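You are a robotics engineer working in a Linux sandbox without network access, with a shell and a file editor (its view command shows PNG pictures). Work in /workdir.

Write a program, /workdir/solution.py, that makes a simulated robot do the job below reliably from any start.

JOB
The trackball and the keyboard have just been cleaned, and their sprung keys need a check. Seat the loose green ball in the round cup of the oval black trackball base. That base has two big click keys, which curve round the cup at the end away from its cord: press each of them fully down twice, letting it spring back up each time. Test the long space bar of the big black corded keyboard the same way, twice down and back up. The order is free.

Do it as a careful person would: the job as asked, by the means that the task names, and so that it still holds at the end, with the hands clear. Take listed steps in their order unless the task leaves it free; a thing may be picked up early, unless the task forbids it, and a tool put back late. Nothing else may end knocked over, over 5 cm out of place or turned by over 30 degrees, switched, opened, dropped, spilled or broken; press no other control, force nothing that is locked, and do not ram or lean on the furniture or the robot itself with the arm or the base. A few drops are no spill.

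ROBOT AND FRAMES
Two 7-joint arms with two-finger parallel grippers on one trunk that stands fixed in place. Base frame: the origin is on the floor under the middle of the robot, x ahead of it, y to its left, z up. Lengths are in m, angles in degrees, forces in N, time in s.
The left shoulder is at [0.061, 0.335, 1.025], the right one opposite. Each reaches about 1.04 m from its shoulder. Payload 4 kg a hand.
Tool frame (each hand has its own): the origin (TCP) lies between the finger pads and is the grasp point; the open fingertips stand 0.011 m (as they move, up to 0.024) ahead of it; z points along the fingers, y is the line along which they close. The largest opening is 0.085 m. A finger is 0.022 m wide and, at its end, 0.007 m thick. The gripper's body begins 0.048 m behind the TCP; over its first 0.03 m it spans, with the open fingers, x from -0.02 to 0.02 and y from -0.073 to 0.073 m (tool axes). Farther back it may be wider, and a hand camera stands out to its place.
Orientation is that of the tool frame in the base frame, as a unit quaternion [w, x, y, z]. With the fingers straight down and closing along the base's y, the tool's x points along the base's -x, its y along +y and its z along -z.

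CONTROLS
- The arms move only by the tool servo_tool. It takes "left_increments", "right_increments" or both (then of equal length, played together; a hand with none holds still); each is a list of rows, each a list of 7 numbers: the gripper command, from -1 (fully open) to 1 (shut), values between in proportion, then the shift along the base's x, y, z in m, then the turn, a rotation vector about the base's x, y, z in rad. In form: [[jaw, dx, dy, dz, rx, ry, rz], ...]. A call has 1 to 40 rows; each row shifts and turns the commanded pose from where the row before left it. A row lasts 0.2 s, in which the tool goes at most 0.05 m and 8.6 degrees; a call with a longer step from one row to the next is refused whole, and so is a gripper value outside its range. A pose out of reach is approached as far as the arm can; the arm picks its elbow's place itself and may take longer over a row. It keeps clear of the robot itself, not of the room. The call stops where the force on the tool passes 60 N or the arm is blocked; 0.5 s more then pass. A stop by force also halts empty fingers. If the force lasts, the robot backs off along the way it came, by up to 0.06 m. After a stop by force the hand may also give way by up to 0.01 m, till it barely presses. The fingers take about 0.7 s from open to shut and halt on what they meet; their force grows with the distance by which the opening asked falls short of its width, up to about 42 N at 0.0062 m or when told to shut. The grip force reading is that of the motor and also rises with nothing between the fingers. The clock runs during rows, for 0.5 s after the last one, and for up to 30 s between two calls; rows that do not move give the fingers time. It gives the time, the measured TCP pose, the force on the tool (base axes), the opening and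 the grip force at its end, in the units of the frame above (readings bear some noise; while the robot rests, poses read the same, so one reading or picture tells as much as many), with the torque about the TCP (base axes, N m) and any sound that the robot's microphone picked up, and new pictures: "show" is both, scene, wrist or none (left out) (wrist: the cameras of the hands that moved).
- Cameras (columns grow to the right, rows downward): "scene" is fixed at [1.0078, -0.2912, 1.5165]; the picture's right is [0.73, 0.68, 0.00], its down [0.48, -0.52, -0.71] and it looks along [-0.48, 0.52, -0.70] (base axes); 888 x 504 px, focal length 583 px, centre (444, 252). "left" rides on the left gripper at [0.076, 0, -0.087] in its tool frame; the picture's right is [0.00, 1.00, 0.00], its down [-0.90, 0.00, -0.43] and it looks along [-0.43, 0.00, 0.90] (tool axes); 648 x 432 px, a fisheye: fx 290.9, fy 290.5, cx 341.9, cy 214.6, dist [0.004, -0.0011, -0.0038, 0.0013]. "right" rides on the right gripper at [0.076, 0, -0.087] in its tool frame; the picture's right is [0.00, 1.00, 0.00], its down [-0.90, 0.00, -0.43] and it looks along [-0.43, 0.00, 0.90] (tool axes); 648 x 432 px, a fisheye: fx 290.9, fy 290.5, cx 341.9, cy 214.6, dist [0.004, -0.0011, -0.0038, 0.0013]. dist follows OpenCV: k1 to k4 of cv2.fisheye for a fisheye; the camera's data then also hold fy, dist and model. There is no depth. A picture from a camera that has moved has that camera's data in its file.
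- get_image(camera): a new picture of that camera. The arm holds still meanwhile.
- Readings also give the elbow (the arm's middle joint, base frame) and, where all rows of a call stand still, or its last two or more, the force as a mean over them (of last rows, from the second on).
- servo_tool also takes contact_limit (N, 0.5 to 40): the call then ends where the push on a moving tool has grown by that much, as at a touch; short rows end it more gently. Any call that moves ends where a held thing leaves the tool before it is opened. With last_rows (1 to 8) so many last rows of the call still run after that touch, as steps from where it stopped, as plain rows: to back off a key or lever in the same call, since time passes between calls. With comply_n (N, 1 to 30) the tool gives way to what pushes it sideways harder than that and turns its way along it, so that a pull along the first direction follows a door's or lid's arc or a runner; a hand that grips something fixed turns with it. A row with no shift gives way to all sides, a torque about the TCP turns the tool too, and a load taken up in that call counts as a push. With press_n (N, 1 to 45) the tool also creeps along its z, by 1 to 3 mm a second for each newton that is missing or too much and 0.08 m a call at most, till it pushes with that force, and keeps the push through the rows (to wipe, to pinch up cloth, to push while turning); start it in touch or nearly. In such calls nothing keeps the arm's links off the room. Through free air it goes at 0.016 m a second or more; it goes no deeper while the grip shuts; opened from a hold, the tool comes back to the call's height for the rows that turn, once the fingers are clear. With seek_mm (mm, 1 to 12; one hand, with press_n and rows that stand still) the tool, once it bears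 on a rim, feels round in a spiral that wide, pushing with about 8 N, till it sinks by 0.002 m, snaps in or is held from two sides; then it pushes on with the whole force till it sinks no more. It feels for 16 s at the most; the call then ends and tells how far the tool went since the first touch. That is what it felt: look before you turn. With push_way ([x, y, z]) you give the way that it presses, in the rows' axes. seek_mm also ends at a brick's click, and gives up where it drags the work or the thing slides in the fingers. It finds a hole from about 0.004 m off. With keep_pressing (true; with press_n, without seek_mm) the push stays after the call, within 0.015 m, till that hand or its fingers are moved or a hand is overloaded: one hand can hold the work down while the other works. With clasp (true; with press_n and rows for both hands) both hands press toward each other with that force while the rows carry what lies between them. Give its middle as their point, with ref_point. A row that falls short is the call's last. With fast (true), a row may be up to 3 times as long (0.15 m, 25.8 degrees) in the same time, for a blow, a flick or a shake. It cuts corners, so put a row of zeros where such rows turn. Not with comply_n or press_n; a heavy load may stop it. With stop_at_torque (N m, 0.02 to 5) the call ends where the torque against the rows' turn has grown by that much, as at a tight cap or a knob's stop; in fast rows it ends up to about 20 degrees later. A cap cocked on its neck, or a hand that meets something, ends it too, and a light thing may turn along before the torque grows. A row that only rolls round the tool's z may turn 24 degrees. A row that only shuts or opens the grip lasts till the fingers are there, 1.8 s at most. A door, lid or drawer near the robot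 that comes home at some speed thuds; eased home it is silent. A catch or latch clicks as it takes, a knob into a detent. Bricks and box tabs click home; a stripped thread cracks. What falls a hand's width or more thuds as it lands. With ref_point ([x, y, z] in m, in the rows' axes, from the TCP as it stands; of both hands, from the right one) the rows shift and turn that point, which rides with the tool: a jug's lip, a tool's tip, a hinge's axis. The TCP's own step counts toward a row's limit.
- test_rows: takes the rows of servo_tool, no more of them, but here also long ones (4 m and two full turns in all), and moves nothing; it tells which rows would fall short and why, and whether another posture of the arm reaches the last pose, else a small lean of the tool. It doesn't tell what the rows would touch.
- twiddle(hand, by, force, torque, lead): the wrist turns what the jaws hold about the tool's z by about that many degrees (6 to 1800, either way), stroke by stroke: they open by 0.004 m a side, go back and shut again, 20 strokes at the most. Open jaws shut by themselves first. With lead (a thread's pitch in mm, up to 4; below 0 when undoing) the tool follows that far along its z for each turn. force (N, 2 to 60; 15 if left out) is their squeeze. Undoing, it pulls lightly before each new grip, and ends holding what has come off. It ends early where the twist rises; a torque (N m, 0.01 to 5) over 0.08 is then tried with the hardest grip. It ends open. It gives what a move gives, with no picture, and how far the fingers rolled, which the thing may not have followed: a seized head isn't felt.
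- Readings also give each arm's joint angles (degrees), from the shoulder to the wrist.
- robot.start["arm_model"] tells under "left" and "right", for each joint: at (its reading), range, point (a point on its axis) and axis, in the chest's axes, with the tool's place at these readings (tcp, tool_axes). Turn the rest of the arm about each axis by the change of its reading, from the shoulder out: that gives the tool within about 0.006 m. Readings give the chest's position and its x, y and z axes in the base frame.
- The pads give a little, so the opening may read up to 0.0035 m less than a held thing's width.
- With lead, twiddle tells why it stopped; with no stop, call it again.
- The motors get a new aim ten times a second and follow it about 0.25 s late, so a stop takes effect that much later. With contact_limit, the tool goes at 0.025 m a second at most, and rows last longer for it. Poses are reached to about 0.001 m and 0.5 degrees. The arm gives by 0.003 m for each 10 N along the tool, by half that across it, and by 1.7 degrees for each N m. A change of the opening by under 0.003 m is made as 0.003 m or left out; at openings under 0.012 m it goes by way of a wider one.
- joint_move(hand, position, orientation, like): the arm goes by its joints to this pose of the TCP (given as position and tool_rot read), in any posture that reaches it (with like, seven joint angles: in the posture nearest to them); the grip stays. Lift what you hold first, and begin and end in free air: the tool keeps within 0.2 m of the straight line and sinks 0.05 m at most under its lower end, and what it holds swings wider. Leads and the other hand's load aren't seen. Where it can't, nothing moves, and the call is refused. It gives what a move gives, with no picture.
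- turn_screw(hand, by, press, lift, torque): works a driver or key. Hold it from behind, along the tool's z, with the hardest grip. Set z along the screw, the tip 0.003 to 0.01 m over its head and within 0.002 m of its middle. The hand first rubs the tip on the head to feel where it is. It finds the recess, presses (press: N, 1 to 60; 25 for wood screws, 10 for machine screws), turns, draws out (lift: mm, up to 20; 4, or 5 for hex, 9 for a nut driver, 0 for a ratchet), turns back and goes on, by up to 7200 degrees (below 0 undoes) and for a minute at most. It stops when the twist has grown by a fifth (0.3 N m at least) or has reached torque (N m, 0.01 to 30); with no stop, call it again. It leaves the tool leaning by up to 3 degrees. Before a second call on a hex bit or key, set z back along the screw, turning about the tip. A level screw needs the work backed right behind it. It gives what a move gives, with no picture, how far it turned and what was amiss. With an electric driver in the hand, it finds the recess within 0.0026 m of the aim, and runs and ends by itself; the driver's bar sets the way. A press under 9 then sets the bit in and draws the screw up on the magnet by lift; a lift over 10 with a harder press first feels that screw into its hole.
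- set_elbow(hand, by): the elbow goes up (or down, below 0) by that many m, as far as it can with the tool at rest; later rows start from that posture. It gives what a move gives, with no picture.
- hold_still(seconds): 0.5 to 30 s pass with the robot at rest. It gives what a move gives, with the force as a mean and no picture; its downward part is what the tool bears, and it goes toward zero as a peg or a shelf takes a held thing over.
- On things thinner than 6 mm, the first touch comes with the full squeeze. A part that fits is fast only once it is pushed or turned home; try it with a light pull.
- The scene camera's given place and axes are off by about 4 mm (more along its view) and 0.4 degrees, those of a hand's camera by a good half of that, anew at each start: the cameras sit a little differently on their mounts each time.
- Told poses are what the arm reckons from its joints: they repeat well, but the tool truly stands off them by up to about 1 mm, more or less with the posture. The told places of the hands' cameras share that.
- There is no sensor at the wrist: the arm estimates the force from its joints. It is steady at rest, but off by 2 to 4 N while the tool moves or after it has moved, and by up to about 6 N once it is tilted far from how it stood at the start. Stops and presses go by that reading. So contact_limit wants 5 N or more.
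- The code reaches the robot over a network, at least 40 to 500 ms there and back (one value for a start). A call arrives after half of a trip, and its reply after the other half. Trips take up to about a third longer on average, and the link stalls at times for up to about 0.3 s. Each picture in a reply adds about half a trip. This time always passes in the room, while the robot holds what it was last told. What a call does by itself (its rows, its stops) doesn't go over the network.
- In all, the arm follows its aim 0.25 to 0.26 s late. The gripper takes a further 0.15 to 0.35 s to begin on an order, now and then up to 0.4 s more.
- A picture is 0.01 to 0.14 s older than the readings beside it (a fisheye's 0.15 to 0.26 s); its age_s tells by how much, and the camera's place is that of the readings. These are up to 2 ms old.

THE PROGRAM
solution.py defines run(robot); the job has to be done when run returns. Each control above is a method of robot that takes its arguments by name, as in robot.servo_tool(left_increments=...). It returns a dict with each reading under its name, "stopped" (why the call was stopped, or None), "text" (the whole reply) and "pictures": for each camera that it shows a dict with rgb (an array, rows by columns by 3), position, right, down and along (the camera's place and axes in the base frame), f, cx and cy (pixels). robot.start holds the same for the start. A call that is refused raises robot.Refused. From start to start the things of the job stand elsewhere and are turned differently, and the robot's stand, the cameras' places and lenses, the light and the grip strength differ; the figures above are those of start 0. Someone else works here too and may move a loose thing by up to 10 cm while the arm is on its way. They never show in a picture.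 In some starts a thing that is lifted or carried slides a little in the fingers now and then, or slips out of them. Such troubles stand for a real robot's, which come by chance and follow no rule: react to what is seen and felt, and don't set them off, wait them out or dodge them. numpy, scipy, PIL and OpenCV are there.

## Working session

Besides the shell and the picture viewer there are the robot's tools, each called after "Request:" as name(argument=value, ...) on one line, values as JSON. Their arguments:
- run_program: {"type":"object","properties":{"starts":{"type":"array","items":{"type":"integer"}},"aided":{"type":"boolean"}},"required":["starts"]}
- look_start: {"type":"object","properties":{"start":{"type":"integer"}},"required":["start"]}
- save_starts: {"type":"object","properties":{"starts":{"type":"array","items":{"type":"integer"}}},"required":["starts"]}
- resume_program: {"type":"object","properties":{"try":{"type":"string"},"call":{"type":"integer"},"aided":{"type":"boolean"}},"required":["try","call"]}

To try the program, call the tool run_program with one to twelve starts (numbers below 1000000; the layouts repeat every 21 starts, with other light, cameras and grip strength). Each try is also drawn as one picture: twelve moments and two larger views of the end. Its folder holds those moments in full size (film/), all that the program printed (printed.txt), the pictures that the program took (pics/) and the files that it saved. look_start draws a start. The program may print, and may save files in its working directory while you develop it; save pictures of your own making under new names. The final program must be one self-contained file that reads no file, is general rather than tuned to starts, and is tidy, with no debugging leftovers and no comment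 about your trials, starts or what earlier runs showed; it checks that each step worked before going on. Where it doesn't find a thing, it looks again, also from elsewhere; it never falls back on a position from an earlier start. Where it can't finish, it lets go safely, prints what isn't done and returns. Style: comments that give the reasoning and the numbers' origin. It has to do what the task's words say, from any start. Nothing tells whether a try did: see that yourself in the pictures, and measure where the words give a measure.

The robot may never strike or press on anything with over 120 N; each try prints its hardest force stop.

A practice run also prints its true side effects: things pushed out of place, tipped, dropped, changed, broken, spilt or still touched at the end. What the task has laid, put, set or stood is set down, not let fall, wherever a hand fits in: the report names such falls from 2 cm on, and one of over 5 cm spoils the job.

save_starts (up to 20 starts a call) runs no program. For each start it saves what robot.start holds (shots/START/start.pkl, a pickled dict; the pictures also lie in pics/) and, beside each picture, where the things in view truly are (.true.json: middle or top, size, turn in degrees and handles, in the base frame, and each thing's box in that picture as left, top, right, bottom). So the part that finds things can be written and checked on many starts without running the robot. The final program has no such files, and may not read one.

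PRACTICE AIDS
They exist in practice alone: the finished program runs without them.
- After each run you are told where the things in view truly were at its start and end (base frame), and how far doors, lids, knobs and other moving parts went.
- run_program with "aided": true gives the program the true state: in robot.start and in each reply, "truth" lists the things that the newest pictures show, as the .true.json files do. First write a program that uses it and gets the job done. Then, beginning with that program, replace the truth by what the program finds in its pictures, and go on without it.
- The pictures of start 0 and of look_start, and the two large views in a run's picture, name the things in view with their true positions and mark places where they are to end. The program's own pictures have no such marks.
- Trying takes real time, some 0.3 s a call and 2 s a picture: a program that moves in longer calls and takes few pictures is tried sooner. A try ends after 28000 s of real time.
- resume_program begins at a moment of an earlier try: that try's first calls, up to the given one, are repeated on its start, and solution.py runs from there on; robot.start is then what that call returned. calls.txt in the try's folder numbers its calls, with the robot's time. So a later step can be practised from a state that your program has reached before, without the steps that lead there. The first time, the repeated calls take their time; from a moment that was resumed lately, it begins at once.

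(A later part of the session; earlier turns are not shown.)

Request:
run_program(starts=[0,1,3,4,6,8])

```text
start 0: the program ran to its end; ended at 43 s after 27 calls; force stops 0; side effects: none; picture: runs/005_start0/film.png
truly, at the start (base frame, m): trackball ball middle [0.436, 0.323, 0.791], turned 97.0 degrees; trackball cup top [0.888, 0.137, 0.775], turned -45.0 degrees; right click key middle [0.877, 0.091, 0.783], slid to -0.0 (shut 0.0, open 0.001); left click key middle [0.841, 0.138, 0.783], slid to -0.0 (shut 0.0, open 0.001); space key middle [0.487, 0.395, 0.788], slid to -0.0 (shut 0.0, open 0.004); letter g key middle [0.506, 0.43, 0.79], slid to -0.0 (shut 0.0, open 0.004); letter f key middle [0.493, 0.444, 0.79], slid to -0.0 (shut 0.0, open 0.004); letter v key middle [0.486, 0.424, 0.789], slid to -0.0 (shut 0.0, open 0.004); letter b key middle [0.499, 0.41, 0.789], slid to -0.0 (shut 0.0, open 0.004); letter t key middle [0.517, 0.447, 0.791], slid to -0.0 (shut 0.0, open 0.004); letter c key middle [0.473, 0.438, 0.789], slid to -0.0 (shut 0.0, open 0.004); letter h key middle [0.519, 0.416, 0.79], slid to -0.0 (shut 0.0, open 0.004); letter r key middle [0.504, 0.46, 0.791], slid to -0.0 (shut 0.0, open 0.004); letter d key middle [0.48, 0.458, 0.79], slid to -0.0 (shut 0.0, open 0.004); letter y key middle [0.53, 0.433, 0.791], slid to -0.0 (shut 0.0, open 0.004); letter n key middle [0.512, 0.396, 0.789], slid to -0.0 (shut 0.0, open 0.004)
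truly, at the end (base frame, m): trackball ball middle [0.436, 0.323, 0.791], turned 97.0 degrees; trackball cup top [0.888, 0.137, 0.775], turned -45.0 degrees; right click key middle [0.877, 0.091, 0.783], slid to -0.0 (shut 0.0, open 0.001); left click key middle [0.841, 0.138, 0.783], slid to -0.0 (shut 0.0, open 0.001); space key middle [0.487, 0.395, 0.788], slid to -0.0 (shut 0.0, open 0.004); letter b key middle [0.499, 0.41, 0.789], slid to -0.0 (shut 0.0, open 0.004); letter v key middle [0.486, 0.424, 0.789], slid to -0.0 (shut 0.0, open 0.004); letter n key middle [0.512, 0.396, 0.789], slid to -0.0 (shut 0.0, open 0.004); letter g key middle [0.506, 0.43, 0.79], slid to -0.0 (shut 0.0, open 0.004); letter c key middle [0.473, 0.438, 0.789], slid to -0.0 (shut 0.0, open 0.004); letter h key middle [0.519, 0.416, 0.79], slid to -0.0 (shut 0.0, open 0.004); letter m key middle [0.525, 0.382, 0.789], slid to -0.0 (shut 0.0, open 0.004); letter f key middle [0.493, 0.444, 0.79], slid to -0.0 (shut 0.0, open 0.004); letter j key middle [0.533, 0.402, 0.79], slid to -0.0 (shut 0.0, open 0.004); letter x key middle [0.46, 0.451, 0.789], slid to -0.0 (shut 0.0, open 0.004); letter y key middle [0.53, 0.433, 0.791], slid to -0.0 (shut 0.0, open 0.004)
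truly, parts that move: right click key slides from 0 (shut) to 1 (open) mm: -0 at the start, -0 to -0 on the way, -0 at the end; left click key slides from 0 (shut) to 1 (open) mm: -0 at the start, -0 to -0 on the way, -0 at the end; space key slides from 0 (shut) to 4 (open) mm: -0 at the start, -0 to -0 on the way, -0 at the end; letter g key slides from 0 (shut) to 4 (open) mm: -0 at the start, -0 to -0 on the way, -0 at the end; letter f key slides from 0 (shut) to 4 (open) mm: -0 at the start, -0 to -0 on the way, -0 at the end; letter v key slides from 0 (shut) to 4 (open) mm: -0 at the start, -0 to -0 on the way, -0 at the end; letter b key slides from 0 (shut) to 4 (open) mm: -0 at the start, -0 to -0 on the way, -0 at the end; letter t key slides from 0 (shut) to 4 (open) mm: -0 at the start, -0 to -0 on the way, -0 at the end
2.4, 55.3, 47.5]  
DBG 27.8 l [0.4894 0.4087 0.8775] [487.   0.] 0.0 [0.4, 0.6, 0.1] [-45.8, 89.0, -118.0, 101.2, 82.8, 117.4, 175.7]  
DBG 28.7 l [0.4882 0.4073 0.8774] [487.   1.] 0.0 [0.4, 0.1, 0.3] [-45.8, 88.8, -117.8, 102.0, 82.8, 117.3, 175.0]  
DBG 29.5 l [0.4873 0.4068 0.8777] [486.   1.] 0.0 [0.6, 0.0, 1.3] [-45.7, 88.8, -117.8, 102.1, 82.7, 117.3, 175.3]  
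DBG 30.2 l [0.4864 0.4061 0.8777] [486.   1.] 0.0 [1.3, 1.0, 0.2] [-45.7, 88.8, -117.8, 102.3, 82.6, 117.2, 175.6]  
DBG 31.0 l [0.4861 0.4054 0.8774] [486.   1.] 0.0 [0.8, 1.0, -0.3] [-45.7, 88.8, -117.8, 102.5, 82.5, 117.2, 175.4]  
DBG 31.8 l [0.4852 0.4047 0.8776] [485.   1.] 0.0 [1.1, 0.9, -0.4] [-45.6, 88.6, -117.8, 103.1, 82.7, 117.1, 175.3]  
NOT DONE: space bar: the left hand fell short of [0.485 0.394 0.852]
DBG 33.8 l [0.4852 0.4047 0.8777] [485.   1.] 0.0853 [1.1, 1.0, -0.5] [-45.6, 88.6, -117.8, 103.1, 82.7, 117.2, 175.3]  
DBG 34.5 l [0.485  0.4031 0.8775] [485.   1.] 0.0853 [0.7, 0.7, -0.1] [-45.5, 88.6, -117.7, 103.1, 82.6, 117.1, 175.1]  
DBG 35.3 l [0.4843 0.4025 0.8766] [485.   1.] 0.0853 [1.6, 1.1, 0.1] [-45.5, 88.7, -117.7, 103.4, 82.6, 117.0, 175.4]  
DBG 36.1 l [0.4843 0.4019 0.8775] [484.   1.] 0.0853 [1.1, 0.6, -0.9] [-45.4, 88.6, -117.7, 103.3, 82.5, 117.0, 175.7]  
DBG 36.9 l [0.4833 0.4006 0.8769] [484.   2.] 0.0853 [1.1, 0.6, -0.2] [-45.3, 88.5, -117.6, 104.0, 82.6, 116.9, 175.1]  
DBG 37.6 l [0.4838 0.3994 0.8772] [484.   2.] 0.0853 [0.8, 0.0, 0.4] [-45.2, 88.4, -117.5, 104.0, 82.6, 116.8, 175.5]  
DBG 38.4 l [0.4828 0.3988 0.8769] [484.   2.] 0.0853 [0.8, -0.2, 0.5] [-45.2, 88.4, -117.5, 104.2, 82.5, 116.8, 175.3]  
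NOT DONE: click keys: the left hand fell short of [0.833 0.149 0.9  ]
DBG 39.2 l [0.4828 0.3973 0.877 ] [483.   2.] 0.0853 [0.8, -0.2, 0.7] [-45.0, 88.3, -117.4, 104.7, 82.7, 116.7, 175.2]  
DBG 39.9 l [0.4821 0.3966 0.8771] [483.   2.] 0.0853 [0.2, -0.2, -0.4] [-45.0, 88.3, -117.5, 104.8, 82.6, 116.7, 175.5]  
DBG 40.7 l [0.4813 0.396  0.877 ] [483.   2.] 0.0853 [0.7, 0.2, 0.2] [-44.9, 88.2, -117.5, 105.0, 82.5, 116.7, 175.3]  
DBG 41.5 l [0.4806 0.3951 0.8773] [482.   2.] 0.0853 [-0.4, 0.2, -0.1] [-44.6, 88.7, -118.1, 105.2, 82.7, 117.4, 175.4]  
DBG 42.3 l [0.4795 0.3939 0.8769] [482.   2.] 0.0853 [-0.8, 0.1, -0.3] [-44.5, 88.6, -118.0, 105.9, 82.8, 117.3, 175.2]  
DBG 43.0 l [0.4783 0.393  0.8772] [482.   2.] 0.0853 [-0.9, -0.4, 0.1] [-44.5, 88.5, -118.0, 106.0, 82.7, 117.3, 175.0]  
NOT DONE: ball: the left hand fell short of [0.432 0.32  0.93 ]

start 1: the program ran to its end; ended at 44 s after 27 calls; force stops 0; side effects: none; picture: runs/005_start1/film.png
truly, at the start (base frame, m): trackball ball middle [0.469, 0.304, 0.791], turned 76.0 degrees; trackball cup top [0.888, 0.137, 0.775], turned -45.0 degrees; right click key middle [0.877, 0.091, 0.783], slid to -0.0 (shut 0.0, open 0.001); left click key middle [0.841, 0.138, 0.783], slid to -0.0 (shut 0.0, open 0.001); space key middle [0.487, 0.395, 0.788], slid to -0.0 (shut 0.0, open 0.004); f-three key middle [0.528, 0.497, 0.793], slid to -0.0 (shut 0.0, open 0.004); f-two key middle [0.515, 0.511, 0.793], slid to -0.0 (shut 0.0, open 0.004); f-four key middle [0.542, 0.483, 0.793], slid to -0.0 (shut 0.0, open 0.004); f-one key middle [0.502, 0.525, 0.793], slid to -0.0 (shut 0.0, open 0.004); f-five key middle [0.561, 0.462, 0.793], slid to -0.0 (shut 0.0, open 0.004); four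 key middle [0.511, 0.48, 0.792], slid to -0.0 (shut 0.0, open 0.004); three key middle [0.498, 0.494, 0.792], slid to -0.0 (shut 0.0, open 0.004); five key middle [0.524, 0.467, 0.792], slid to -0.0 (shut 0.0, open 0.004); two key middle [0.485, 0.508, 0.792], slid to -0.0 (shut 0.0, open 0.004); escape key middle [0.476, 0.552, 0.793], slid to -0.0 (shut 0.0, open 0.004); f-six key middle [0.574, 0.449, 0.793], slid to -0.0 (shut 0.0, open 0.004)
truly, at the end (base frame, m): trackball ball middle [0.469, 0.304, 0.791], turned 76.0 degrees; trackball cup top [0.888, 0.137, 0.775], turned -45.0 degrees; right click key middle [0.877, 0.091, 0.783], slid to -0.0 (shut 0.0, open 0.001); left click key middle [0.841, 0.138, 0.783], slid to -0.0 (shut 0.0, open 0.001); space key middle [0.487, 0.395, 0.788], slid to -0.0 (shut 0.0, open 0.004); letter b key middle [0.499, 0.41, 0.789], slid to -0.0 (shut 0.0, open 0.004); letter v key middle [0.486, 0.424, 0.789], slid to -0.0 (shut 0.0, open 0.004); letter n key middle [0.512, 0.396, 0.789], slid to -0.0 (shut 0.0, open 0.004); letter g key middle [0.506, 0.43, 0.79], slid to -0.0 (shut 0.0, open 0.004); letter h key middle [0.519, 0.416, 0.79], slid to -0.0 (shut 0.0, open 0.004); letter c key middle [0.473, 0.438, 0.789], slid to -0.0 (shut 0.0, open 0.004); letter m key middle [0.525, 0.382, 0.789], slid to -0.0 (shut 0.0, open 0.004); letter f key middle [0.493, 0.444, 0.79], slid to -0.0 (shut 0.0, open 0.004); letter j key middle [0.533, 0.402, 0.79], slid to -0.0 (shut 0.0, open 0.004); letter y key middle [0.53, 0.433, 0.791], slid to -0.0 (shut 0.0, open 0.004); letter t key middle [0.517, 0.447, 0.791], slid to -0.0 (shut 0.0, open 0.004)
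truly, parts that move: right click key slides from 0 (shut) to 1 (open) mm: -0 at the start, -0 to -0 on the way, -0 at the end; left click key slides from 0 (shut) to 1 (open) mm: -0 at the start, -0 to -0 on the way, -0 at the end; space key slides from 0 (shut) to 4 (open) mm: -0 at the start, -0 to -0 on the way, -0 at the end; f-three key slides from 0 (shut) to 4 (open) mm: -0 at the start, -0 to -0 on the way, -0 at the end; f-two key slides from 0 (shut) to 4 (open) mm: -0 at the start, -0 to -0 on the way, -0 at the end; f-four key slides from 0 (shut) to 4 (open) mm: -0 at the start, -0 to -0 on the way, -0 at the end; f-one key slides from 0 (shut) to 4 (open) mm: -0 at the start, -0 to -0 on the way, -0 at the end; f-five key slides from 0 (shut) to 4 (open) mm: -0 at the start, -0 to -0 on the way, -0 at the end
2.8]  
DBG 28.6 l [0.4917 0.4096 0.8862] [488.   0.] 0.0 [-0.1, 0.5, 1.3] [-45.9, 88.1, -118.5, 100.6, 82.3, 117.4, 175.4]  
DBG 29.4 l [0.4905 0.4088 0.8863] [487.   0.] 0.0 [-0.6, 0.7, 0.5] [-45.9, 88.0, -118.5, 100.9, 82.1, 117.4, 175.6]  
DBG 30.2 l [0.4902 0.4078 0.8863] [487.   0.] 0.0 [-0.9, -0.2, -0.3] [-45.8, 88.0, -118.5, 100.9, 82.1, 117.3, 175.4]  
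DBG 31.0 l [0.4899 0.4067 0.8867] [487.   1.] 0.0 [-1.3, 0.6, 0.2] [-45.6, 87.8, -118.3, 101.3, 82.2, 117.4, 175.4]  
DBG 31.9 l [0.4884 0.406  0.8866] [487.   1.] 0.0 [-1.0, -0.7, -0.3] [-45.6, 87.8, -118.3, 101.6, 82.0, 117.4, 175.1]  
DBG 32.6 l [0.4882 0.4054 0.8854] [486.   1.] 0.0 [-1.6, -1.1, -0.1] [-45.8, 87.9, -118.5, 102.2, 82.2, 117.0, 175.3]  
NOT DONE: space bar: the left hand fell short of [0.485 0.394 0.862]
DBG 34.6 l [0.4883 0.4054 0.8859] [486.   1.] 0.085 [-1.6, -1.7, -0.2] [-45.8, 87.8, -118.4, 102.2, 82.1, 117.0, 175.4]  
DBG 35.4 l [0.4878 0.4042 0.8861] [486.   1.] 0.085 [-2.5, -0.4, -0.3] [-45.8, 87.8, -118.4, 102.3, 82.1, 116.9, 175.7]  
DBG 36.2 l [0.4875 0.4033 0.8862] [485.   1.] 0.085 [-2.0, 0.2, 0.7] [-45.7, 87.8, -118.4, 102.4, 82.0, 116.9, 175.5]  
DBG 37.0 l [0.4868 0.4022 0.8862] [485.   1.] 0.085 [-1.5, 0.3, -0.5] [-45.4, 87.6, -118.2, 102.8, 82.1, 116.9, 175.4]  
DBG 37.9 l [0.4866 0.4011 0.886 ] [485.   1.] 0.085 [-1.2, -0.3, -1.0] [-45.3, 87.6, -118.2, 102.8, 82.0, 116.9, 175.2]  
DBG 38.7 l [0.4863 0.4002 0.8862] [484.   1.] 0.085 [-0.5, -0.3, -0.3] [-45.3, 87.5, -118.2, 102.9, 82.0, 116.9, 175.5]  
DBG 39.5 l [0.4859 0.3993 0.8861] [484.   2.] 0.085 [-1.5, 0.2, 0.6] [-45.0, 87.4, -118.0, 103.3, 82.1, 116.9, 175.6]  
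NOT DONE: click keys: the left hand fell short of [0.833 0.15  0.909]
DBG 40.3 l [0.4845 0.3986 0.8864] [484.   2.] 0.085 [-1.1, -0.5, 0.1] [-45.1, 87.3, -118.0, 103.6, 81.9, 116.9, 175.3]  
DBG 41.1 l [0.4843 0.3975 0.8863] [484.   2.] 0.085 [-1.1, -0.5, -0.8] [-45.0, 87.3, -118.0, 103.7, 81.8, 116.9, 175.6]  
DBG 41.9 l [0.4839 0.3967 0.8852] [484.   2.] 0.085 [-0.1, 0.0, 0.0] [-44.6, 87.9, -118.5, 103.8, 82.2, 117.5, 175.3]  
DBG 42.7 l [0.4831 0.3961 0.8857] [483.   2.] 0.085 [-0.2, -0.6, -0.1] [-44.8, 87.9, -118.8, 104.4, 82.2, 117.2, 175.4]  
DBG 43.5 l [0.4816 0.3952 0.8858] [483.   2.] 0.085 [-1.8, -0.5, 0.0] [-44.7, 87.7, -118.6, 105.0, 82.2, 117.3, 175.4]  
DBG 44.3 l [0.4814 0.3942 0.8858] [483.   2.] 0.085 [-1.1, -0.4, 0.4] [-44.6, 87.7, -118.6, 105.0, 82.1, 117.3, 175.2]  
NOT DONE: ball: the left hand fell short of [0.461 0.304 0.938]

start 3: the program ran to its end; ended at 37 s after 19 calls; force stops 0; side effects: none; picture: runs/005_start3/film.png
truly, at the start (base frame, m): trackball ball middle [0.51, 0.327, 0.791], turned -50.0 degrees; trackball cup top [0.923, 0.172, 0.775], turned -45.0 degrees; right click key middle [0.913, 0.127, 0.783], slid to -0.0 (shut 0.0, open 0.001); left click key middle [0.877, 0.173, 0.783], slid to -0.0 (shut 0.0, open 0.001); space key middle [0.522, 0.43, 0.788], slid to -0.0 (shut 0.0, open 0.004); letter c key middle [0.508, 0.473, 0.789], slid to -0.0 (shut 0.0, open 0.004); letter x key middle [0.495, 0.487, 0.789], slid to -0.0 (shut 0.0, open 0.004); letter v key middle [0.521, 0.459, 0.789], slid to -0.0 (shut 0.0, open 0.004); letter d key middle [0.515, 0.493, 0.79], slid to -0.0 (shut 0.0, open 0.004); letter f key middle [0.529, 0.479, 0.79], slid to -0.0 (shut 0.0, open 0.004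); alt key middle [0.473, 0.482, 0.788], slid to -0.0 (shut 0.0, open 0.004); letter s key middle [0.502, 0.507, 0.79], slid to -0.0 (shut 0.0, open 0.004); letter z key middle [0.482, 0.501, 0.789], slid to -0.0 (shut 0.0, open 0.004); letter g key middle [0.542, 0.465, 0.79], slid to -0.0 (shut 0.0, open 0.004); letter b key middle [0.534, 0.445, 0.789], slid to -0.0 (shut 0.0, open 0.004); letter r key middle [0.539, 0.496, 0.791], slid to -0.0 (shut 0.0, open 0.004)
truly, at the end (base frame, m): trackball ball middle [0.51, 0.327, 0.791], turned -50.0 degrees; trackball cup top [0.923, 0.172, 0.775], turned -45.0 degrees; right click key middle [0.913, 0.127, 0.783], slid to -0.0 (shut 0.0, open 0.001); left click key middle [0.877, 0.173, 0.783], slid to -0.0 (shut 0.0, open 0.001); space key middle [0.522, 0.43, 0.788], slid to -0.0 (shut 0.0, open 0.004); letter b key middle [0.534, 0.445, 0.789], slid to -0.0 (shut 0.0, open 0.004); letter n key middle [0.548, 0.431, 0.789], slid to -0.0 (shut 0.0, open 0.004); letter v key middle [0.521, 0.459, 0.789], slid to -0.0 (shut 0.0, open 0.004); letter h key middle [0.555, 0.452, 0.79], slid to -0.0 (shut 0.0, open 0.004); letter g key middle [0.542, 0.465, 0.79], slid to -0.0 (shut 0.0, open 0.004); letter m key middle [0.561, 0.418, 0.789], slid to -0.0 (shut 0.0, open 0.004); letter j key middle [0.568, 0.438, 0.79], slid to -0.0 (shut 0.0, open 0.004); letter c key middle [0.508, 0.473, 0.789], slid to -0.0 (shut 0.0, open 0.004); letter f key middle [0.529, 0.479, 0.79], slid to -0.0 (shut 0.0, open 0.004); letter y key middle [0.565, 0.468, 0.791], slid to -0.0 (shut 0.0, open 0.004); letter t key middle [0.552, 0.482, 0.791], slid to -0.0 (shut 0.0, open 0.004)
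truly, parts that move: right click key slides from 0 (shut) to 1 (open) mm: -0 at the start, -0 to -0 on the way, -0 at the end; left click key slides from 0 (shut) to 1 (open) mm: -0 at the start, -0 to -0 on the way, -0 at the end; space key slides from 0 (shut) to 4 (open) mm: -0 at the start, -0 to -0 on the way, -0 at the end; letter c key slides from 0 (shut) to 4 (open) mm: -0 at the start, -0 to -0 on the way, -0 at the end; letter x key slides from 0 (shut) to 4 (open) mm: -0 at the start, -0 to -0 on the way, -0 at the end; letter v key slides from 0 (shut) to 4 (open) mm: -0 at the start, -0 to -0 on the way, -0 at the end; letter d key slides from 0 (shut) to 4 (open) mm: -0 at the start, -0 to -0 on the way, -0 at the end; letter f key slides from 0 (shut) to 4 (open) mm: -0 at the start, -0 to -0 on the way, -0 at the end
DBG base fit 0.3629043684290944
DBG 6.0 r [ 0.3095 -0.4851  1.1249] [89.  0.] 0.0853 [1.2, -0.4, 3.0] [-36.2, -2.9, -3.7, 94.8, -0.3, 87.9, 121.4]  
DBG survey [ 0.52328514  0.42995729  0.79246779 -0.81402267] [0.92400603 0.17022586 0.76346779 0.68074641] [0.51167485 0.32640431 0.79096779]
DBG 10.4 l [0.5995 0.4184 0.9633] [43.  0.] 0.0853 [0.1, -0.4, 0.1] [3.6, 36.7, 24.0, 72.2, -14.7, 74.0, -23.2]  
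DBG kb [ 0.52249928  0.42796426  0.79308347 -0.81110848] 101
DBG 14.0 l [0.5537 0.4376 0.907 ] [133.   0.] 0.0853 [0.0, 0.1, 0.3] [14.6, 39.5, 46.4, 87.5, -30.3, 66.4, -95.8]  
DBG 19.4 l [0.5354 0.4587 0.9073] [313.   0.] 0.0853 [0.8, 0.7, -0.7] [-15.2, 32.4, 0.2, 89.0, -0.3, 58.9, 62.1]  
DBG cal [ 0.5227  0.4292  0.7923 -0.8048] [-0.001  -0.0024 -0.0005 -0.0033  0.0016 -0.0083]
DBG 22.0 l [0.5351 0.4589 0.9072] [314.   0.] 0.0 [0.7, 0.8, -0.7] [-15.2, 32.3, 0.3, 89.0, -0.3, 58.9, 61.9]  
DBG 27.8 l [0.5283 0.4431 0.8824] [138.   0.] 0.0 [1.1, 0.8, 0.0] [-46.3, 88.4, -117.4, 91.8, 87.1, 117.4, 175.3]  
DBG 28.6 l [0.5276 0.4415 0.8824] [138.   0.] 0.0 [0.6, 0.9, 0.3] [-46.3, 88.4, -117.3, 92.0, 87.0, 117.4, 175.5]  
DBG 29.4 l [0.5268 0.4415 0.8823] [138.   0.] 0.0 [0.9, 0.8, -0.1] [-46.5, 88.4, -117.4, 92.8, 87.1, 117.1, 175.1]  
DBG 30.3 l [0.526  0.44   0.8823] [137.   0.] 0.0 [0.7, 0.7, -0.3] [-46.4, 88.4, -117.4, 93.0, 87.0, 117.1, 175.4]  
NOT DONE: space bar: the left hand fell short of [0.52  0.427 0.856]
DBG 32.0 l [0.5261 0.4401 0.8824] [137.   0.] 0.0853 [0.8, 0.7, -0.3] [-46.4, 88.4, -117.4, 92.9, 87.0, 117.1, 175.4]  
DBG 32.9 l [0.5261 0.4401 0.8824] [137.   0.] 0.0853 [0.6, 0.5, -0.3] [-46.4, 88.4, -117.4, 92.9, 87.0, 117.1, 175.4]  
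DBG 33.7 l [0.5264 0.4385 0.8823] [137.   0.] 0.0853 [0.8, 0.5, -0.2] [-46.3, 88.4, -117.3, 93.0, 86.9, 117.1, 175.2]  
DBG 34.5 l [0.5268 0.4375 0.8822] [136.   0.] 0.0853 [0.7, 0.8, 0.2] [-46.2, 88.3, -117.3, 93.0, 86.9, 117.0, 175.6]  
NOT DONE: click keys: the left hand fell short of [0.861 0.182 0.9  ]
DBG 35.3 l [0.5257 0.4363 0.8822] [136.   0.] 0.0853 [1.0, 0.4, 0.1] [-46.1, 88.3, -117.3, 93.2, 86.8, 117.0, 175.3]  
DBG 36.1 l [0.5248 0.4358 0.8823] [136.   0.] 0.0853 [0.5, 0.5, -0.2] [-46.2, 88.3, -117.3, 93.4, 86.6, 117.0, 175.5]  
DBG 36.9 l [0.524  0.4343 0.8832] [136.   1.] 0.0853 [0.7, -0.3, -0.2] [-46.1, 88.1, -117.1, 94.1, 86.7, 116.9, 175.3]  
NOT DONE: ball: the left hand fell short of [0.506 0.327 0.933]

start 4: the program ran to its end; ended at 45 s after 27 calls; force stops 0; side effects: none; picture: runs/005_start4/film.png
truly, at the start (base frame, m): trackball ball middle [0.325, 0.499, 0.791], turned 124.0 degrees; trackball cup top [0.888, 0.137, 0.775], turned -45.0 degrees; right click key middle [0.877, 0.091, 0.783], slid to -0.0 (shut 0.0, open 0.001); left click key middle [0.841, 0.138, 0.783], slid to -0.0 (shut 0.0, open 0.001); space key middle [0.487, 0.395, 0.788], slid to -0.0 (shut 0.0, open 0.004); alt key middle [0.438, 0.447, 0.788], slid to -0.0 (shut 0.0, open 0.004); letter z key middle [0.447, 0.465, 0.789], slid to -0.0 (shut 0.0, open 0.004); letter x key middle [0.46, 0.451, 0.789], slid to -0.0 (shut 0.0, open 0.004); system key middle [0.421, 0.464, 0.788], slid to -0.0 (shut 0.0, open 0.004); letter c key middle [0.473, 0.438, 0.789], slid to -0.0 (shut 0.0, open 0.004); letter s key middle [0.467, 0.471, 0.79], slid to -0.0 (shut 0.0, open 0.004); letter a key middle [0.454, 0.485, 0.79], slid to -0.0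 (shut 0.0, open 0.004); letter d key middle [0.48, 0.458, 0.79], slid to -0.0 (shut 0.0, open 0.004); shift key middle [0.425, 0.488, 0.789], slid to -0.0 (shut 0.0, open 0.004); control key middle [0.405, 0.481, 0.788], slid to -0.0 (shut 0.0, open 0.004); letter v key middle [0.486, 0.424, 0.789], slid to -0.0 (shut 0.0, open 0.004)
truly, at the end (base frame, m): trackball ball middle [0.325, 0.499, 0.791], turned 124.0 degrees; trackball cup top [0.888, 0.137, 0.775], turned -45.0 degrees; right click key middle [0.877, 0.091, 0.783], slid to -0.0 (shut 0.0, open 0.001); left click key middle [0.841, 0.138, 0.783], slid to -0.0 (shut 0.0, open 0.001); space key middle [0.487, 0.395, 0.788], slid to -0.0 (shut 0.0, open 0.004); letter b key middle [0.499, 0.41, 0.789], slid to -0.0 (shut 0.0, open 0.004); letter v key middle [0.486, 0.424, 0.789], slid to -0.0 (shut 0.0, open 0.004); letter n key middle [0.512, 0.396, 0.789], slid to -0.0 (shut 0.0, open 0.004); letter g key middle [0.506, 0.43, 0.79], slid to -0.0 (shut 0.0, open 0.004); letter c key middle [0.473, 0.438, 0.789], slid to -0.0 (shut 0.0, open 0.004); letter h key middle [0.519, 0.416, 0.79], slid to -0.0 (shut 0.0, open 0.004); letter m key middle [0.525, 0.382, 0.789], slid to -0.0 (shut 0.0, open 0.004); letter f key middle [0.493, 0.444, 0.79], slid to -0.0 (shut 0.0, open 0.004); letter j key middle [0.533, 0.402, 0.79], slid to -0.0 (shut 0.0, open 0.004); letter x key middle [0.46, 0.451, 0.789], slid to -0.0 (shut 0.0, open 0.004); letter y key middle [0.53, 0.433, 0.791], slid to -0.0 (shut 0.0, open 0.004)
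truly, parts that move: right click key slides from 0 (shut) to 1 (open) mm: -0 at the start, -0 to -0 on the way, -0 at the end; left click key slides from 0 (shut) to 1 (open) mm: -0 at the start, -0 to -0 on the way, -0 at the end; space key slides from 0 (shut) to 4 (open) mm: -0 at the start, -0 to -0 on the way, -0 at the end; alt key slides from 0 (shut) to 4 (open) mm: -0 at the start, -0 to -0 on the way, -0 at the end; letter z key slides from 0 (shut) to 4 (open) mm: -0 at the start, -0 to -0 on the way, -0 at the end; letter x key slides from 0 (shut) to 4 (open) mm: -0 at the start, -0 to -0 on the way, -0 at the end; system key slides from 0 (shut) to 4 (open) mm: -0 at the start, -0 to -0 on the way, -0 at the end; letter c key slides from 0 (shut) to 4 (open) mm: -0 at the start, -0 to -0 on the way, -0 at the end
 54.6, 53.4]  
DBG 28.5 l [0.4896 0.41   0.8816] [487.   0.] 0.0 [0.0, -0.4, 1.5] [-46.1, 88.9, -118.7, 101.4, 82.7, 117.5, 175.6]  
DBG 29.4 l [0.4883 0.4089 0.8817] [487.   0.] 0.0 [0.0, -0.3, 0.5] [-46.0, 88.8, -118.6, 101.7, 82.6, 117.5, 175.2]  
DBG 30.2 l [0.4883 0.4074 0.8816] [487.   0.] 0.0 [-0.3, -0.4, 0.2] [-45.9, 88.7, -118.6, 101.8, 82.5, 117.4, 175.4]  
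DBG 31.0 l [0.4874 0.4067 0.8819] [487.   0.] 0.0 [0.8, -0.1, 0.3] [-45.9, 88.7, -118.6, 101.9, 82.4, 117.4, 175.2]  
DBG 31.8 l [0.4867 0.4061 0.8817] [486.   1.] 0.0 [0.7, -0.7, 1.7] [-45.8, 88.6, -118.5, 102.6, 82.5, 117.3, 175.2]  
DBG 32.7 l [0.486  0.4055 0.8818] [486.   1.] 0.0 [-0.2, -0.4, 1.8] [-45.8, 88.6, -118.5, 102.7, 82.4, 117.3, 175.5]  
NOT DONE: space bar: the left hand fell short of [0.484 0.394 0.857]
DBG 34.7 l [0.4862 0.4053 0.8809] [486.   1.] 0.0851 [-0.2, 0.1, 0.8] [-45.9, 88.6, -118.4, 102.8, 82.5, 117.2, 175.5]  
DBG 35.5 l [0.4853 0.4044 0.8809] [485.   1.] 0.0851 [-0.2, 0.1, 1.3] [-45.8, 88.6, -118.4, 102.9, 82.4, 117.2, 175.3]  
DBG 36.4 l [0.4852 0.4032 0.881 ] [485.   1.] 0.0851 [-0.1, -0.2, 2.1] [-45.7, 88.6, -118.4, 103.0, 82.3, 117.1, 175.6]  
DBG 37.2 l [0.4843 0.4025 0.8811] [485.   1.] 0.0851 [0.0, 0.6, 1.3] [-45.7, 88.4, -118.3, 103.6, 82.5, 117.0, 175.1]  
DBG 38.2 l [0.4842 0.4013 0.8809] [484.   1.] 0.0851 [-0.7, -0.4, 2.1] [-45.5, 88.4, -118.3, 103.7, 82.4, 117.0, 175.4]  
DBG 39.0 l [0.4835 0.4004 0.8812] [484.   1.] 0.0851 [-0.4, 0.3, 0.3] [-45.5, 88.4, -118.4, 103.9, 82.3, 117.0, 175.6]  
DBG 39.8 l [0.4842 0.3994 0.8813] [484.   2.] 0.0851 [0.0, 0.4, 0.7] [-45.0, 88.0, -117.9, 103.9, 82.5, 117.1, 175.3]  
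NOT DONE: click keys: the left hand fell short of [0.832 0.148 0.904]
DBG 40.7 l [0.4831 0.3986 0.881 ] [484.   2.] 0.0851 [0.6, 0.1, 0.6] [-45.0, 88.0, -118.0, 104.2, 82.4, 117.1, 175.4]  
DBG 41.5 l [0.4822 0.3978 0.8812] [484.   2.] 0.0851 [0.0, -0.1, 1.1] [-45.0, 88.0, -118.0, 104.3, 82.3, 117.0, 175.2]  
DBG 42.4 l [0.4817 0.3972 0.8813] [483.   2.] 0.0851 [0.4, -0.3, 0.2] [-45.0, 88.0, -118.0, 104.5, 82.2, 117.0, 175.5]  
DBG 43.2 l [0.4804 0.3963 0.8811] [482.   2.] 0.0851 [1.4, -0.7, 0.7] [-44.9, 87.9, -117.9, 105.3, 82.3, 116.9, 175.4]  
DBG 44.0 l [0.4794 0.3955 0.8811] [482.   2.] 0.0851 [0.9, -0.8, 0.5] [-44.9, 87.9, -117.9, 105.4, 82.1, 116.9, 175.2]  
DBG 44.8 l [0.4785 0.3949 0.8813] [482.   2.] 0.0851 [1.2, -0.2, 2.1] [-44.9, 87.8, -118.0, 105.6, 82.0, 116.9, 175.4]  
NOT DONE: ball: the left hand fell short of [0.318 0.493 0.933]

start 6: the program ran to its end; ended at 38 s after 19 calls; force stops 0; side effects: none; picture: runs/005_start6/film.png
truly, at the start (base frame, m): trackball ball middle [0.492, -0.135, 0.791], turned 124.0 degrees; trackball cup top [0.674, -0.532, 0.775], turned -90.0 degrees; right click key middle [0.635, -0.556, 0.783], slid to -0.0 (shut 0.0, open 0.001); left click key middle [0.642, -0.498, 0.783], slid to -0.0 (shut 0.0, open 0.001); space key middle [0.574, -0.065, 0.788], slid to -0.0 (shut 0.0, open 0.004); wrist rest middle [0.533, -0.516, 0.769], turned -97.0 degrees; row seven pad one middle [0.655, -0.648, 0.778], slid to -0.0 (shut 0.0, open 0.002); row seven pad two middle [0.651, -0.672, 0.778], slid to -0.0 (shut 0.0, open 0.002); row seven pad three middle [0.647, -0.696, 0.778], slid to -0.0 (shut 0.0, open 0.002); row seven pad four middle [0.643, -0.72, 0.778], slid to -0.0 (shut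 0.0, open 0.002); row seven pad five middle [0.639, -0.744, 0.778], slid to -0.0 (shut 0.0, open 0.002); row six pad one middle [0.683, -0.653, 0.778], slid to -0.0 (shut 0.0, open 0.002); row six pad two middle [0.679, -0.677, 0.778], slid to -0.0 (shut 0.0, open 0.002); row six pad three middle [0.675, -0.701, 0.778], slid to -0.0 (shut 0.0, open 0.002); row seven pad six middle [0.635, -0.768, 0.778], slid to -0.0 (shut 0.0, open 0.002); row six pad four middle [0.671, -0.725, 0.778], slid to -0.0 (shut 0.0, open 0.002)
truly, at the end (base frame, m): trackball ball middle [0.492, -0.135, 0.791], turned 124.0 degrees; trackball cup top [0.674, -0.532, 0.775], turned -90.0 degrees; right click key middle [0.635, -0.556, 0.783], slid to -0.0 (shut 0.0, open 0.001); left click key middle [0.642, -0.498, 0.783], slid to -0.0 (shut 0.0, open 0.001); space key middle [0.574, -0.065, 0.788], slid to -0.0 (shut 0.0, open 0.004); letter n key middle [0.592, -0.082, 0.789], slid to -0.0 (shut 0.0, open 0.004); letter b key middle [0.593, -0.063, 0.789], slid to -0.0 (shut 0.0, open 0.004); letter h key middle [0.612, -0.073, 0.79], slid to -0.0 (shut 0.0, open 0.004); letter j key middle [0.611, -0.092, 0.79], slid to -0.0 (shut 0.0, open 0.004); letter m key middle [0.592, -0.101, 0.789], slid to -0.0 (shut 0.0, open 0.004); letter g key middle [0.612, -0.054, 0.79], slid to -0.0 (shut 0.0, open 0.004); letter v key middle [0.593, -0.044, 0.789], slid to -0.0 (shut 0.0, open 0.004); letter u key middle [0.63, -0.088, 0.791], slid to -0.0 (shut 0.0, open 0.004); letter k key middle [0.611, -0.112, 0.79], slid to -0.0 (shut 0.0, open 0.004); letter y key middle [0.631, -0.069, 0.791], slid to -0.0 (shut 0.0, open 0.004); comma key middle [0.591, -0.121, 0.789], slid to -0.0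 (shut 0.0, open 0.004)
truly, parts that move: right click key slides from 0 (shut) to 1 (open) mm: -0 at the start, -0 to -0 on the way, -0 at the end; left click key slides from 0 (shut) to 1 (open) mm: -0 at the start, -0 to -0 on the way, -0 at the end; space key slides from 0 (shut) to 4 (open) mm: -0 at the start, -0 to -0 on the way, -0 at the end; row seven pad one slides from 0 (shut) to 2 (open) mm: -0 at the start, -0 to -0 on the way, -0 at the end; row seven pad two slides from 0 (shut) to 2 (open) mm: -0 at the start, -0 to -0 on the way, -0 at the end; row seven pad three slides from 0 (shut) to 2 (open) mm: -0 at the start, -0 to -0 on the way, -0 at the end; row seven pad four slides from 0 (shut) to 2 (open) mm: -0 at the start, -0 to -0 on the way, -0 at the end; row seven pad five slides from 0 (shut) to 2 (open) mm: -0 at the start, -0 to -0 on the way, -0 at the end
DBG base fit 0.35039693579792597
DBG 6.8 l [0.3145 0.4824 1.1248] [-89.   0.] 0.0853 [0.4, -0.8, -0.6] [16.2, -5.2, 43.1, 95.7, 3.6, 87.8, 115.8]  
DBG survey [ 0.57412182 -0.06452978  0.78823937 -1.59900251] [ 0.67805154 -0.54770092  0.75923937  6.18557299] [ 0.48973885 -0.13337116  0.78673937]
DBG 12.0 r [ 0.6208 -0.1251  0.9591] [-1.  0.] 0.0853 [1.9, -2.0, 0.7] [12.1, 44.9, -18.2, 57.2, 13.1, 79.8, -29.1]  
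DBG kb [ 0.57451261 -0.06158321  0.79065514 -1.59958979] 101
DBG 15.6 r [ 0.6045 -0.0483  0.9045] [-92.   0.] 0.0853 [1.8, -2.5, 1.5] [28.3, 48.0, 2.1, 59.1, -1.4, 73.0, -118.2]  
DBG 20.9 r [ 0.6046 -0.0764  0.9048] [-271.    0.] 0.0853 [1.9, 0.2, -0.6] [8.8, 51.7, -37.6, 61.3, 29.4, 76.0, 46.3]  
DBG cal [ 0.5745 -0.0649  0.7913 -1.5968] [ 0.0003 -0.001  -0.0003 -0.0029  0.0091 -0.0019]
DBG 23.8 r [ 0.604  -0.0756  0.9047] [-271.    0.] 0.0 [2.3, -0.1, -0.1] [8.9, 51.7, -37.6, 61.3, 29.4, 76.0, 46.1]  
DBG 29.0 r [ 0.5908 -0.0717  0.8826] [-117.    0.] 0.0 [1.7, -0.7, 1.3] [0.1, 83.5, -109.1, 66.1, 91.4, 109.8, 175.5]  
DBG 29.8 r [ 0.5909 -0.0717  0.883 ] [-117.    0.] 0.0 [1.8, -0.4, 1.4] [0.1, 83.4, -109.0, 66.1, 91.4, 109.8, 175.5]  
DBG 30.6 r [ 0.5909 -0.0717  0.8829] [-117.    0.] 0.0 [2.0, -0.8, 1.4] [0.1, 83.4, -109.0, 66.1, 91.3, 109.8, 175.5]  
DBG 31.4 r [ 0.5908 -0.0717  0.8829] [-117.    0.] 0.0 [2.0, -0.8, 1.5] [0.1, 83.5, -109.0, 66.1, 91.3, 109.8, 175.5]  
NOT DONE: space bar: the right hand fell short of [ 0.572 -0.065  0.855]
DBG 33.4 r [ 0.5908 -0.0717  0.8829] [-117.    0.] 0.0848 [1.9, -0.6, 1.5] [0.1, 83.4, -109.0, 66.1, 91.3, 109.8, 175.5]  
DBG 34.2 r [ 0.5908 -0.0742  0.8822] [-117.    0.] 0.0848 [1.3, -0.2, 0.6] [-0.5, 82.9, -107.8, 66.4, 90.2, 108.9, 175.5]  
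DBG 35.0 r [ 0.5907 -0.0767  0.8825] [-117.    0.] 0.0848 [0.5, -0.1, 0.5] [-0.9, 82.9, -107.8, 66.7, 90.1, 108.9, 175.5]  
DBG 35.8 r [ 0.591  -0.0784  0.8811] [-117.    0.] 0.0848 [1.0, -0.8, 1.3] [-1.1, 83.0, -107.8, 67.0, 90.1, 108.8, 175.5]  
NOT DONE: click keys: the right hand fell short of [ 0.637 -0.534  0.909]
DBG 36.6 r [ 0.591  -0.0783  0.881 ] [-117.    0.] 0.0848 [0.9, -0.8, 1.2] [-1.1, 83.0, -107.8, 66.9, 90.1, 108.8, 175.5]  
DBG 37.4 r [ 0.591  -0.0783  0.8811] [-117.    0.] 0.0848 [1.2, -0.8, 0.9] [-1.1, 83.0, -107.8, 66.9, 90.1, 108.8, 175.5]  
DBG 38.2 r [ 0.591  -0.0783  0.8811] [-117.    0.] 0.0848 [1.0, -0.8, 1.2] [-1.1, 83.0, -107.8, 66.9, 90.1, 108.8, 175.5]  
NOT DONE: ball: the right hand fell short of [ 0.484 -0.136  0.929]

start 8: the program ran to its end; ended at 38 s after 19 calls; force stops 0; side effects: none; picture: runs/005_start8/film.png
truly, at the start (base frame, m): trackball ball middle [0.491, 0.154, 0.791], turned -110.0 degrees; trackball cup top [0.674, -0.532, 0.775], turned -90.0 degrees; right click key middle [0.635, -0.556, 0.783], slid to -0.0 (shut 0.0, open 0.001); left click key middle [0.642, -0.498, 0.783], slid to -0.0 (shut 0.0, open 0.001); space key middle [0.574, -0.065, 0.788], slid to -0.0 (shut 0.0, open 0.004); letter b key middle [0.593, -0.063, 0.789], slid to -0.0 (shut 0.0, open 0.004); letter n key middle [0.592, -0.082, 0.789], slid to -0.0 (shut 0.0, open 0.004); letter v key middle [0.593, -0.044, 0.789], slid to -0.0 (shut 0.0, open 0.004); second alt key middle [0.572, -0.137, 0.788], slid to -0.0 (shut 0.0, open 0.004); alt key middle [0.575, 0.006, 0.788], slid to -0.0 (shut 0.0, open 0.004); letter m key middle [0.592, -0.101, 0.789], slid to -0.0 (shut 0.0, open 0.004); letter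 c key middle [0.594, -0.025, 0.789], slid to -0.0 (shut 0.0, open 0.004); wrist rest middle [0.533, -0.516, 0.769], turned -97.0 degrees; comma key middle [0.591, -0.121, 0.789], slid to -0.0 (shut 0.0, open 0.004); letter x key middle [0.594, -0.006, 0.789], slid to -0.0 (shut 0.0, open 0.004); function key middle [0.571, -0.16, 0.788], slid to -0.0 (shut 0.0, open 0.004)
truly, at the end (base frame, m): trackball ball middle [0.491, 0.154, 0.791], turned -110.0 degrees; trackball cup top [0.674, -0.532, 0.775], turned -90.0 degrees; right click key middle [0.635, -0.556, 0.783], slid to -0.0 (shut 0.0, open 0.001); left click key middle [0.642, -0.498, 0.783], slid to -0.0 (shut 0.0, open 0.001); space key middle [0.574, -0.065, 0.788], slid to -0.0 (shut 0.0, open 0.004); letter n key middle [0.592, -0.082, 0.789], slid to -0.0 (shut 0.0, open 0.004); letter b key middle [0.593, -0.063, 0.789], slid to -0.0 (shut 0.0, open 0.004); letter h key middle [0.612, -0.073, 0.79], slid to -0.0 (shut 0.0, open 0.004); letter m key middle [0.592, -0.101, 0.789], slid to -0.0 (shut 0.0, open 0.004); letter j key middle [0.611, -0.092, 0.79], slid to -0.0 (shut 0.0, open 0.004); letter g key middle [0.612, -0.054, 0.79], slid to -0.0 (shut 0.0, open 0.004); letter v key middle [0.593, -0.044, 0.789], slid to -0.0 (shut 0.0, open 0.004); letter k key middle [0.611, -0.112, 0.79], slid to -0.0 (shut 0.0, open 0.004); letter u key middle [0.63, -0.088, 0.791], slid to -0.0 (shut 0.0, open 0.004); letter y key middle [0.631, -0.069, 0.791], slid to -0.0 (shut 0.0, open 0.004); comma key middle [0.591, -0.121, 0.789], slid to -0.0 (shut 0.0, open 0.004)
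truly, parts that move: right click key slides from 0 (shut) to 1 (open) mm: -0 at the start, -0 to -0 on the way, -0 at the end; left click key slides from 0 (shut) to 1 (open) mm: -0 at the start, -0 to -0 on the way, -0 at the end; space key slides from 0 (shut) to 4 (open) mm: -0 at the start, -0 to -0 on the way, -0 at the end; letter b key slides from 0 (shut) to 4 (open) mm: -0 at the start, -0 to -0 on the way, -0 at the end; letter n key slides from 0 (shut) to 4 (open) mm: -0 at the start, -0 to -0 on the way, -0 at the end; letter v key slides from 0 (shut) to 4 (open) mm: -0 at the start, -0 to -0 on the way, -0 at the end; second alt key slides from 0 (shut) to 4 (open) mm: -0 at the start, -0 to -0 on the way, -0 at the end; alt key slides from 0 (shut) to 4 (open) mm: -0 at the start, -0 to -0 on the way, -0 at the end
DBG base fit 0.4220858618260642
DBG 7.0 l [0.3138 0.4841 1.1247] [-89.   0.] 0.0851 [-0.3, -1.3, -0.8] [7.6, -4.2, 36.1, 95.4, 2.6, 88.0, 117.1]  
DBG survey [ 0.57394794 -0.06522008  0.79149282 -1.60148054] [ 0.67284745 -0.54340801  0.76249282  6.1524233 ] [0.48768726 0.15420296 0.78999282]
DBG 12.2 r [ 0.6203 -0.1272  0.9627] [-2.  0.] 0.0851 [2.0, -0.3, -0.7] [17.3, 43.4, -5.6, 57.7, 4.0, 79.2, -23.9]  
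DBG kb [ 0.57124158 -0.06582977  0.78911076 -1.59062892] 101
DBG 15.8 r [ 0.6006 -0.0513  0.9024] [-91.   0.] 0.0851 [-0.1, 1.6, -1.5] [33.9, 47.5, 15.0, 61.3, -11.6, 72.5, -111.4]  
DBG 21.1 r [ 0.6006 -0.0812  0.9025] [-271.    0.] 0.0851 [-0.6, -0.3, -0.5] [11.9, 48.3, -27.6, 64.5, 21.3, 71.6, 50.9]  
DBG cal [ 0.5737 -0.0646  0.7884 -1.5981] [ 0.0026 -0.0021 -0.0005 -0.0001 -0.0107  0.0019]
DBG 23.7 r [ 0.6008 -0.0811  0.9029] [-271.    0.] 0.0 [-0.3, -0.5, -1.0] [11.9, 48.2, -27.6, 64.4, 21.3, 71.6, 51.1]  
DBG 28.8 r [ 0.5868 -0.0735  0.8803] [-116.    0.] 0.0 [2.1, 1.0, 0.5] [-1.0, 82.4, -106.4, 68.1, 89.2, 107.7, 175.4]  
DBG 29.6 r [ 0.5867 -0.0734  0.8806] [-116.    0.] 0.0 [2.1, 1.1, 0.7] [-1.0, 82.3, -106.3, 68.1, 89.1, 107.7, 175.3]  
DBG 30.4 r [ 0.5867 -0.0734  0.8806] [-116.    0.] 0.0 [2.0, 1.2, 0.6] [-1.0, 82.3, -106.3, 68.1, 89.1, 107.7, 175.3]  
DBG 31.2 r [ 0.5866 -0.0734  0.8805] [-116.    0.] 0.0 [2.0, 1.1, 0.6] [-1.0, 82.3, -106.3, 68.1, 89.1, 107.7, 175.3]  
NOT DONE: space bar: the right hand fell short of [ 0.571 -0.065  0.852]
DBG 33.2 r [ 0.5867 -0.0734  0.8805] [-116.    0.] 0.0851 [2.1, 1.1, 0.6] [-1.0, 82.3, -106.3, 68.1, 89.1, 107.7, 175.3]  
DBG 34.0 r [ 0.587  -0.0753  0.8807] [-116.    0.] 0.0851 [1.2, 0.2, -0.8] [-0.9, 83.1, -107.8, 68.3, 90.4, 108.8, 175.3]  
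DBG 34.8 r [ 0.5866 -0.0776  0.8805] [-116.    0.] 0.0851 [2.4, 0.1, -0.6] [-1.3, 83.1, -107.8, 68.7, 90.2, 108.8, 175.3]  
DBG 35.5 r [ 0.5862 -0.0796  0.8797] [-116.    0.] 0.0851 [2.0, -0.3, -0.8] [-1.6, 83.2, -107.8, 69.1, 90.2, 108.7, 175.2]  
NOT DONE: click keys: the right hand fell short of [ 0.632 -0.53   0.907]
DBG 36.3 r [ 0.5863 -0.0796  0.8797] [-116.    0.] 0.0851 [2.0, -0.3, -0.7] [-1.6, 83.2, -107.8, 69.0, 90.2, 108.7, 175.2]  
DBG 37.1 r [ 0.5863 -0.0796  0.8797] [-116.    0.] 0.0851 [2.0, -0.3, -0.7] [-1.6, 83.2, -107.8, 69.0, 90.2, 108.7, 175.2]  
DBG 37.8 r [ 0.5863 -0.0796  0.8797] [-116.    0.] 0.0851 [1.9, -0.4, -0.7] [-1.6, 83.2, -107.8, 69.0, 90.2, 108.7, 175.2]  
NOT DONE: ball: the right hand fell short of [0.484 0.15  0.933]
```

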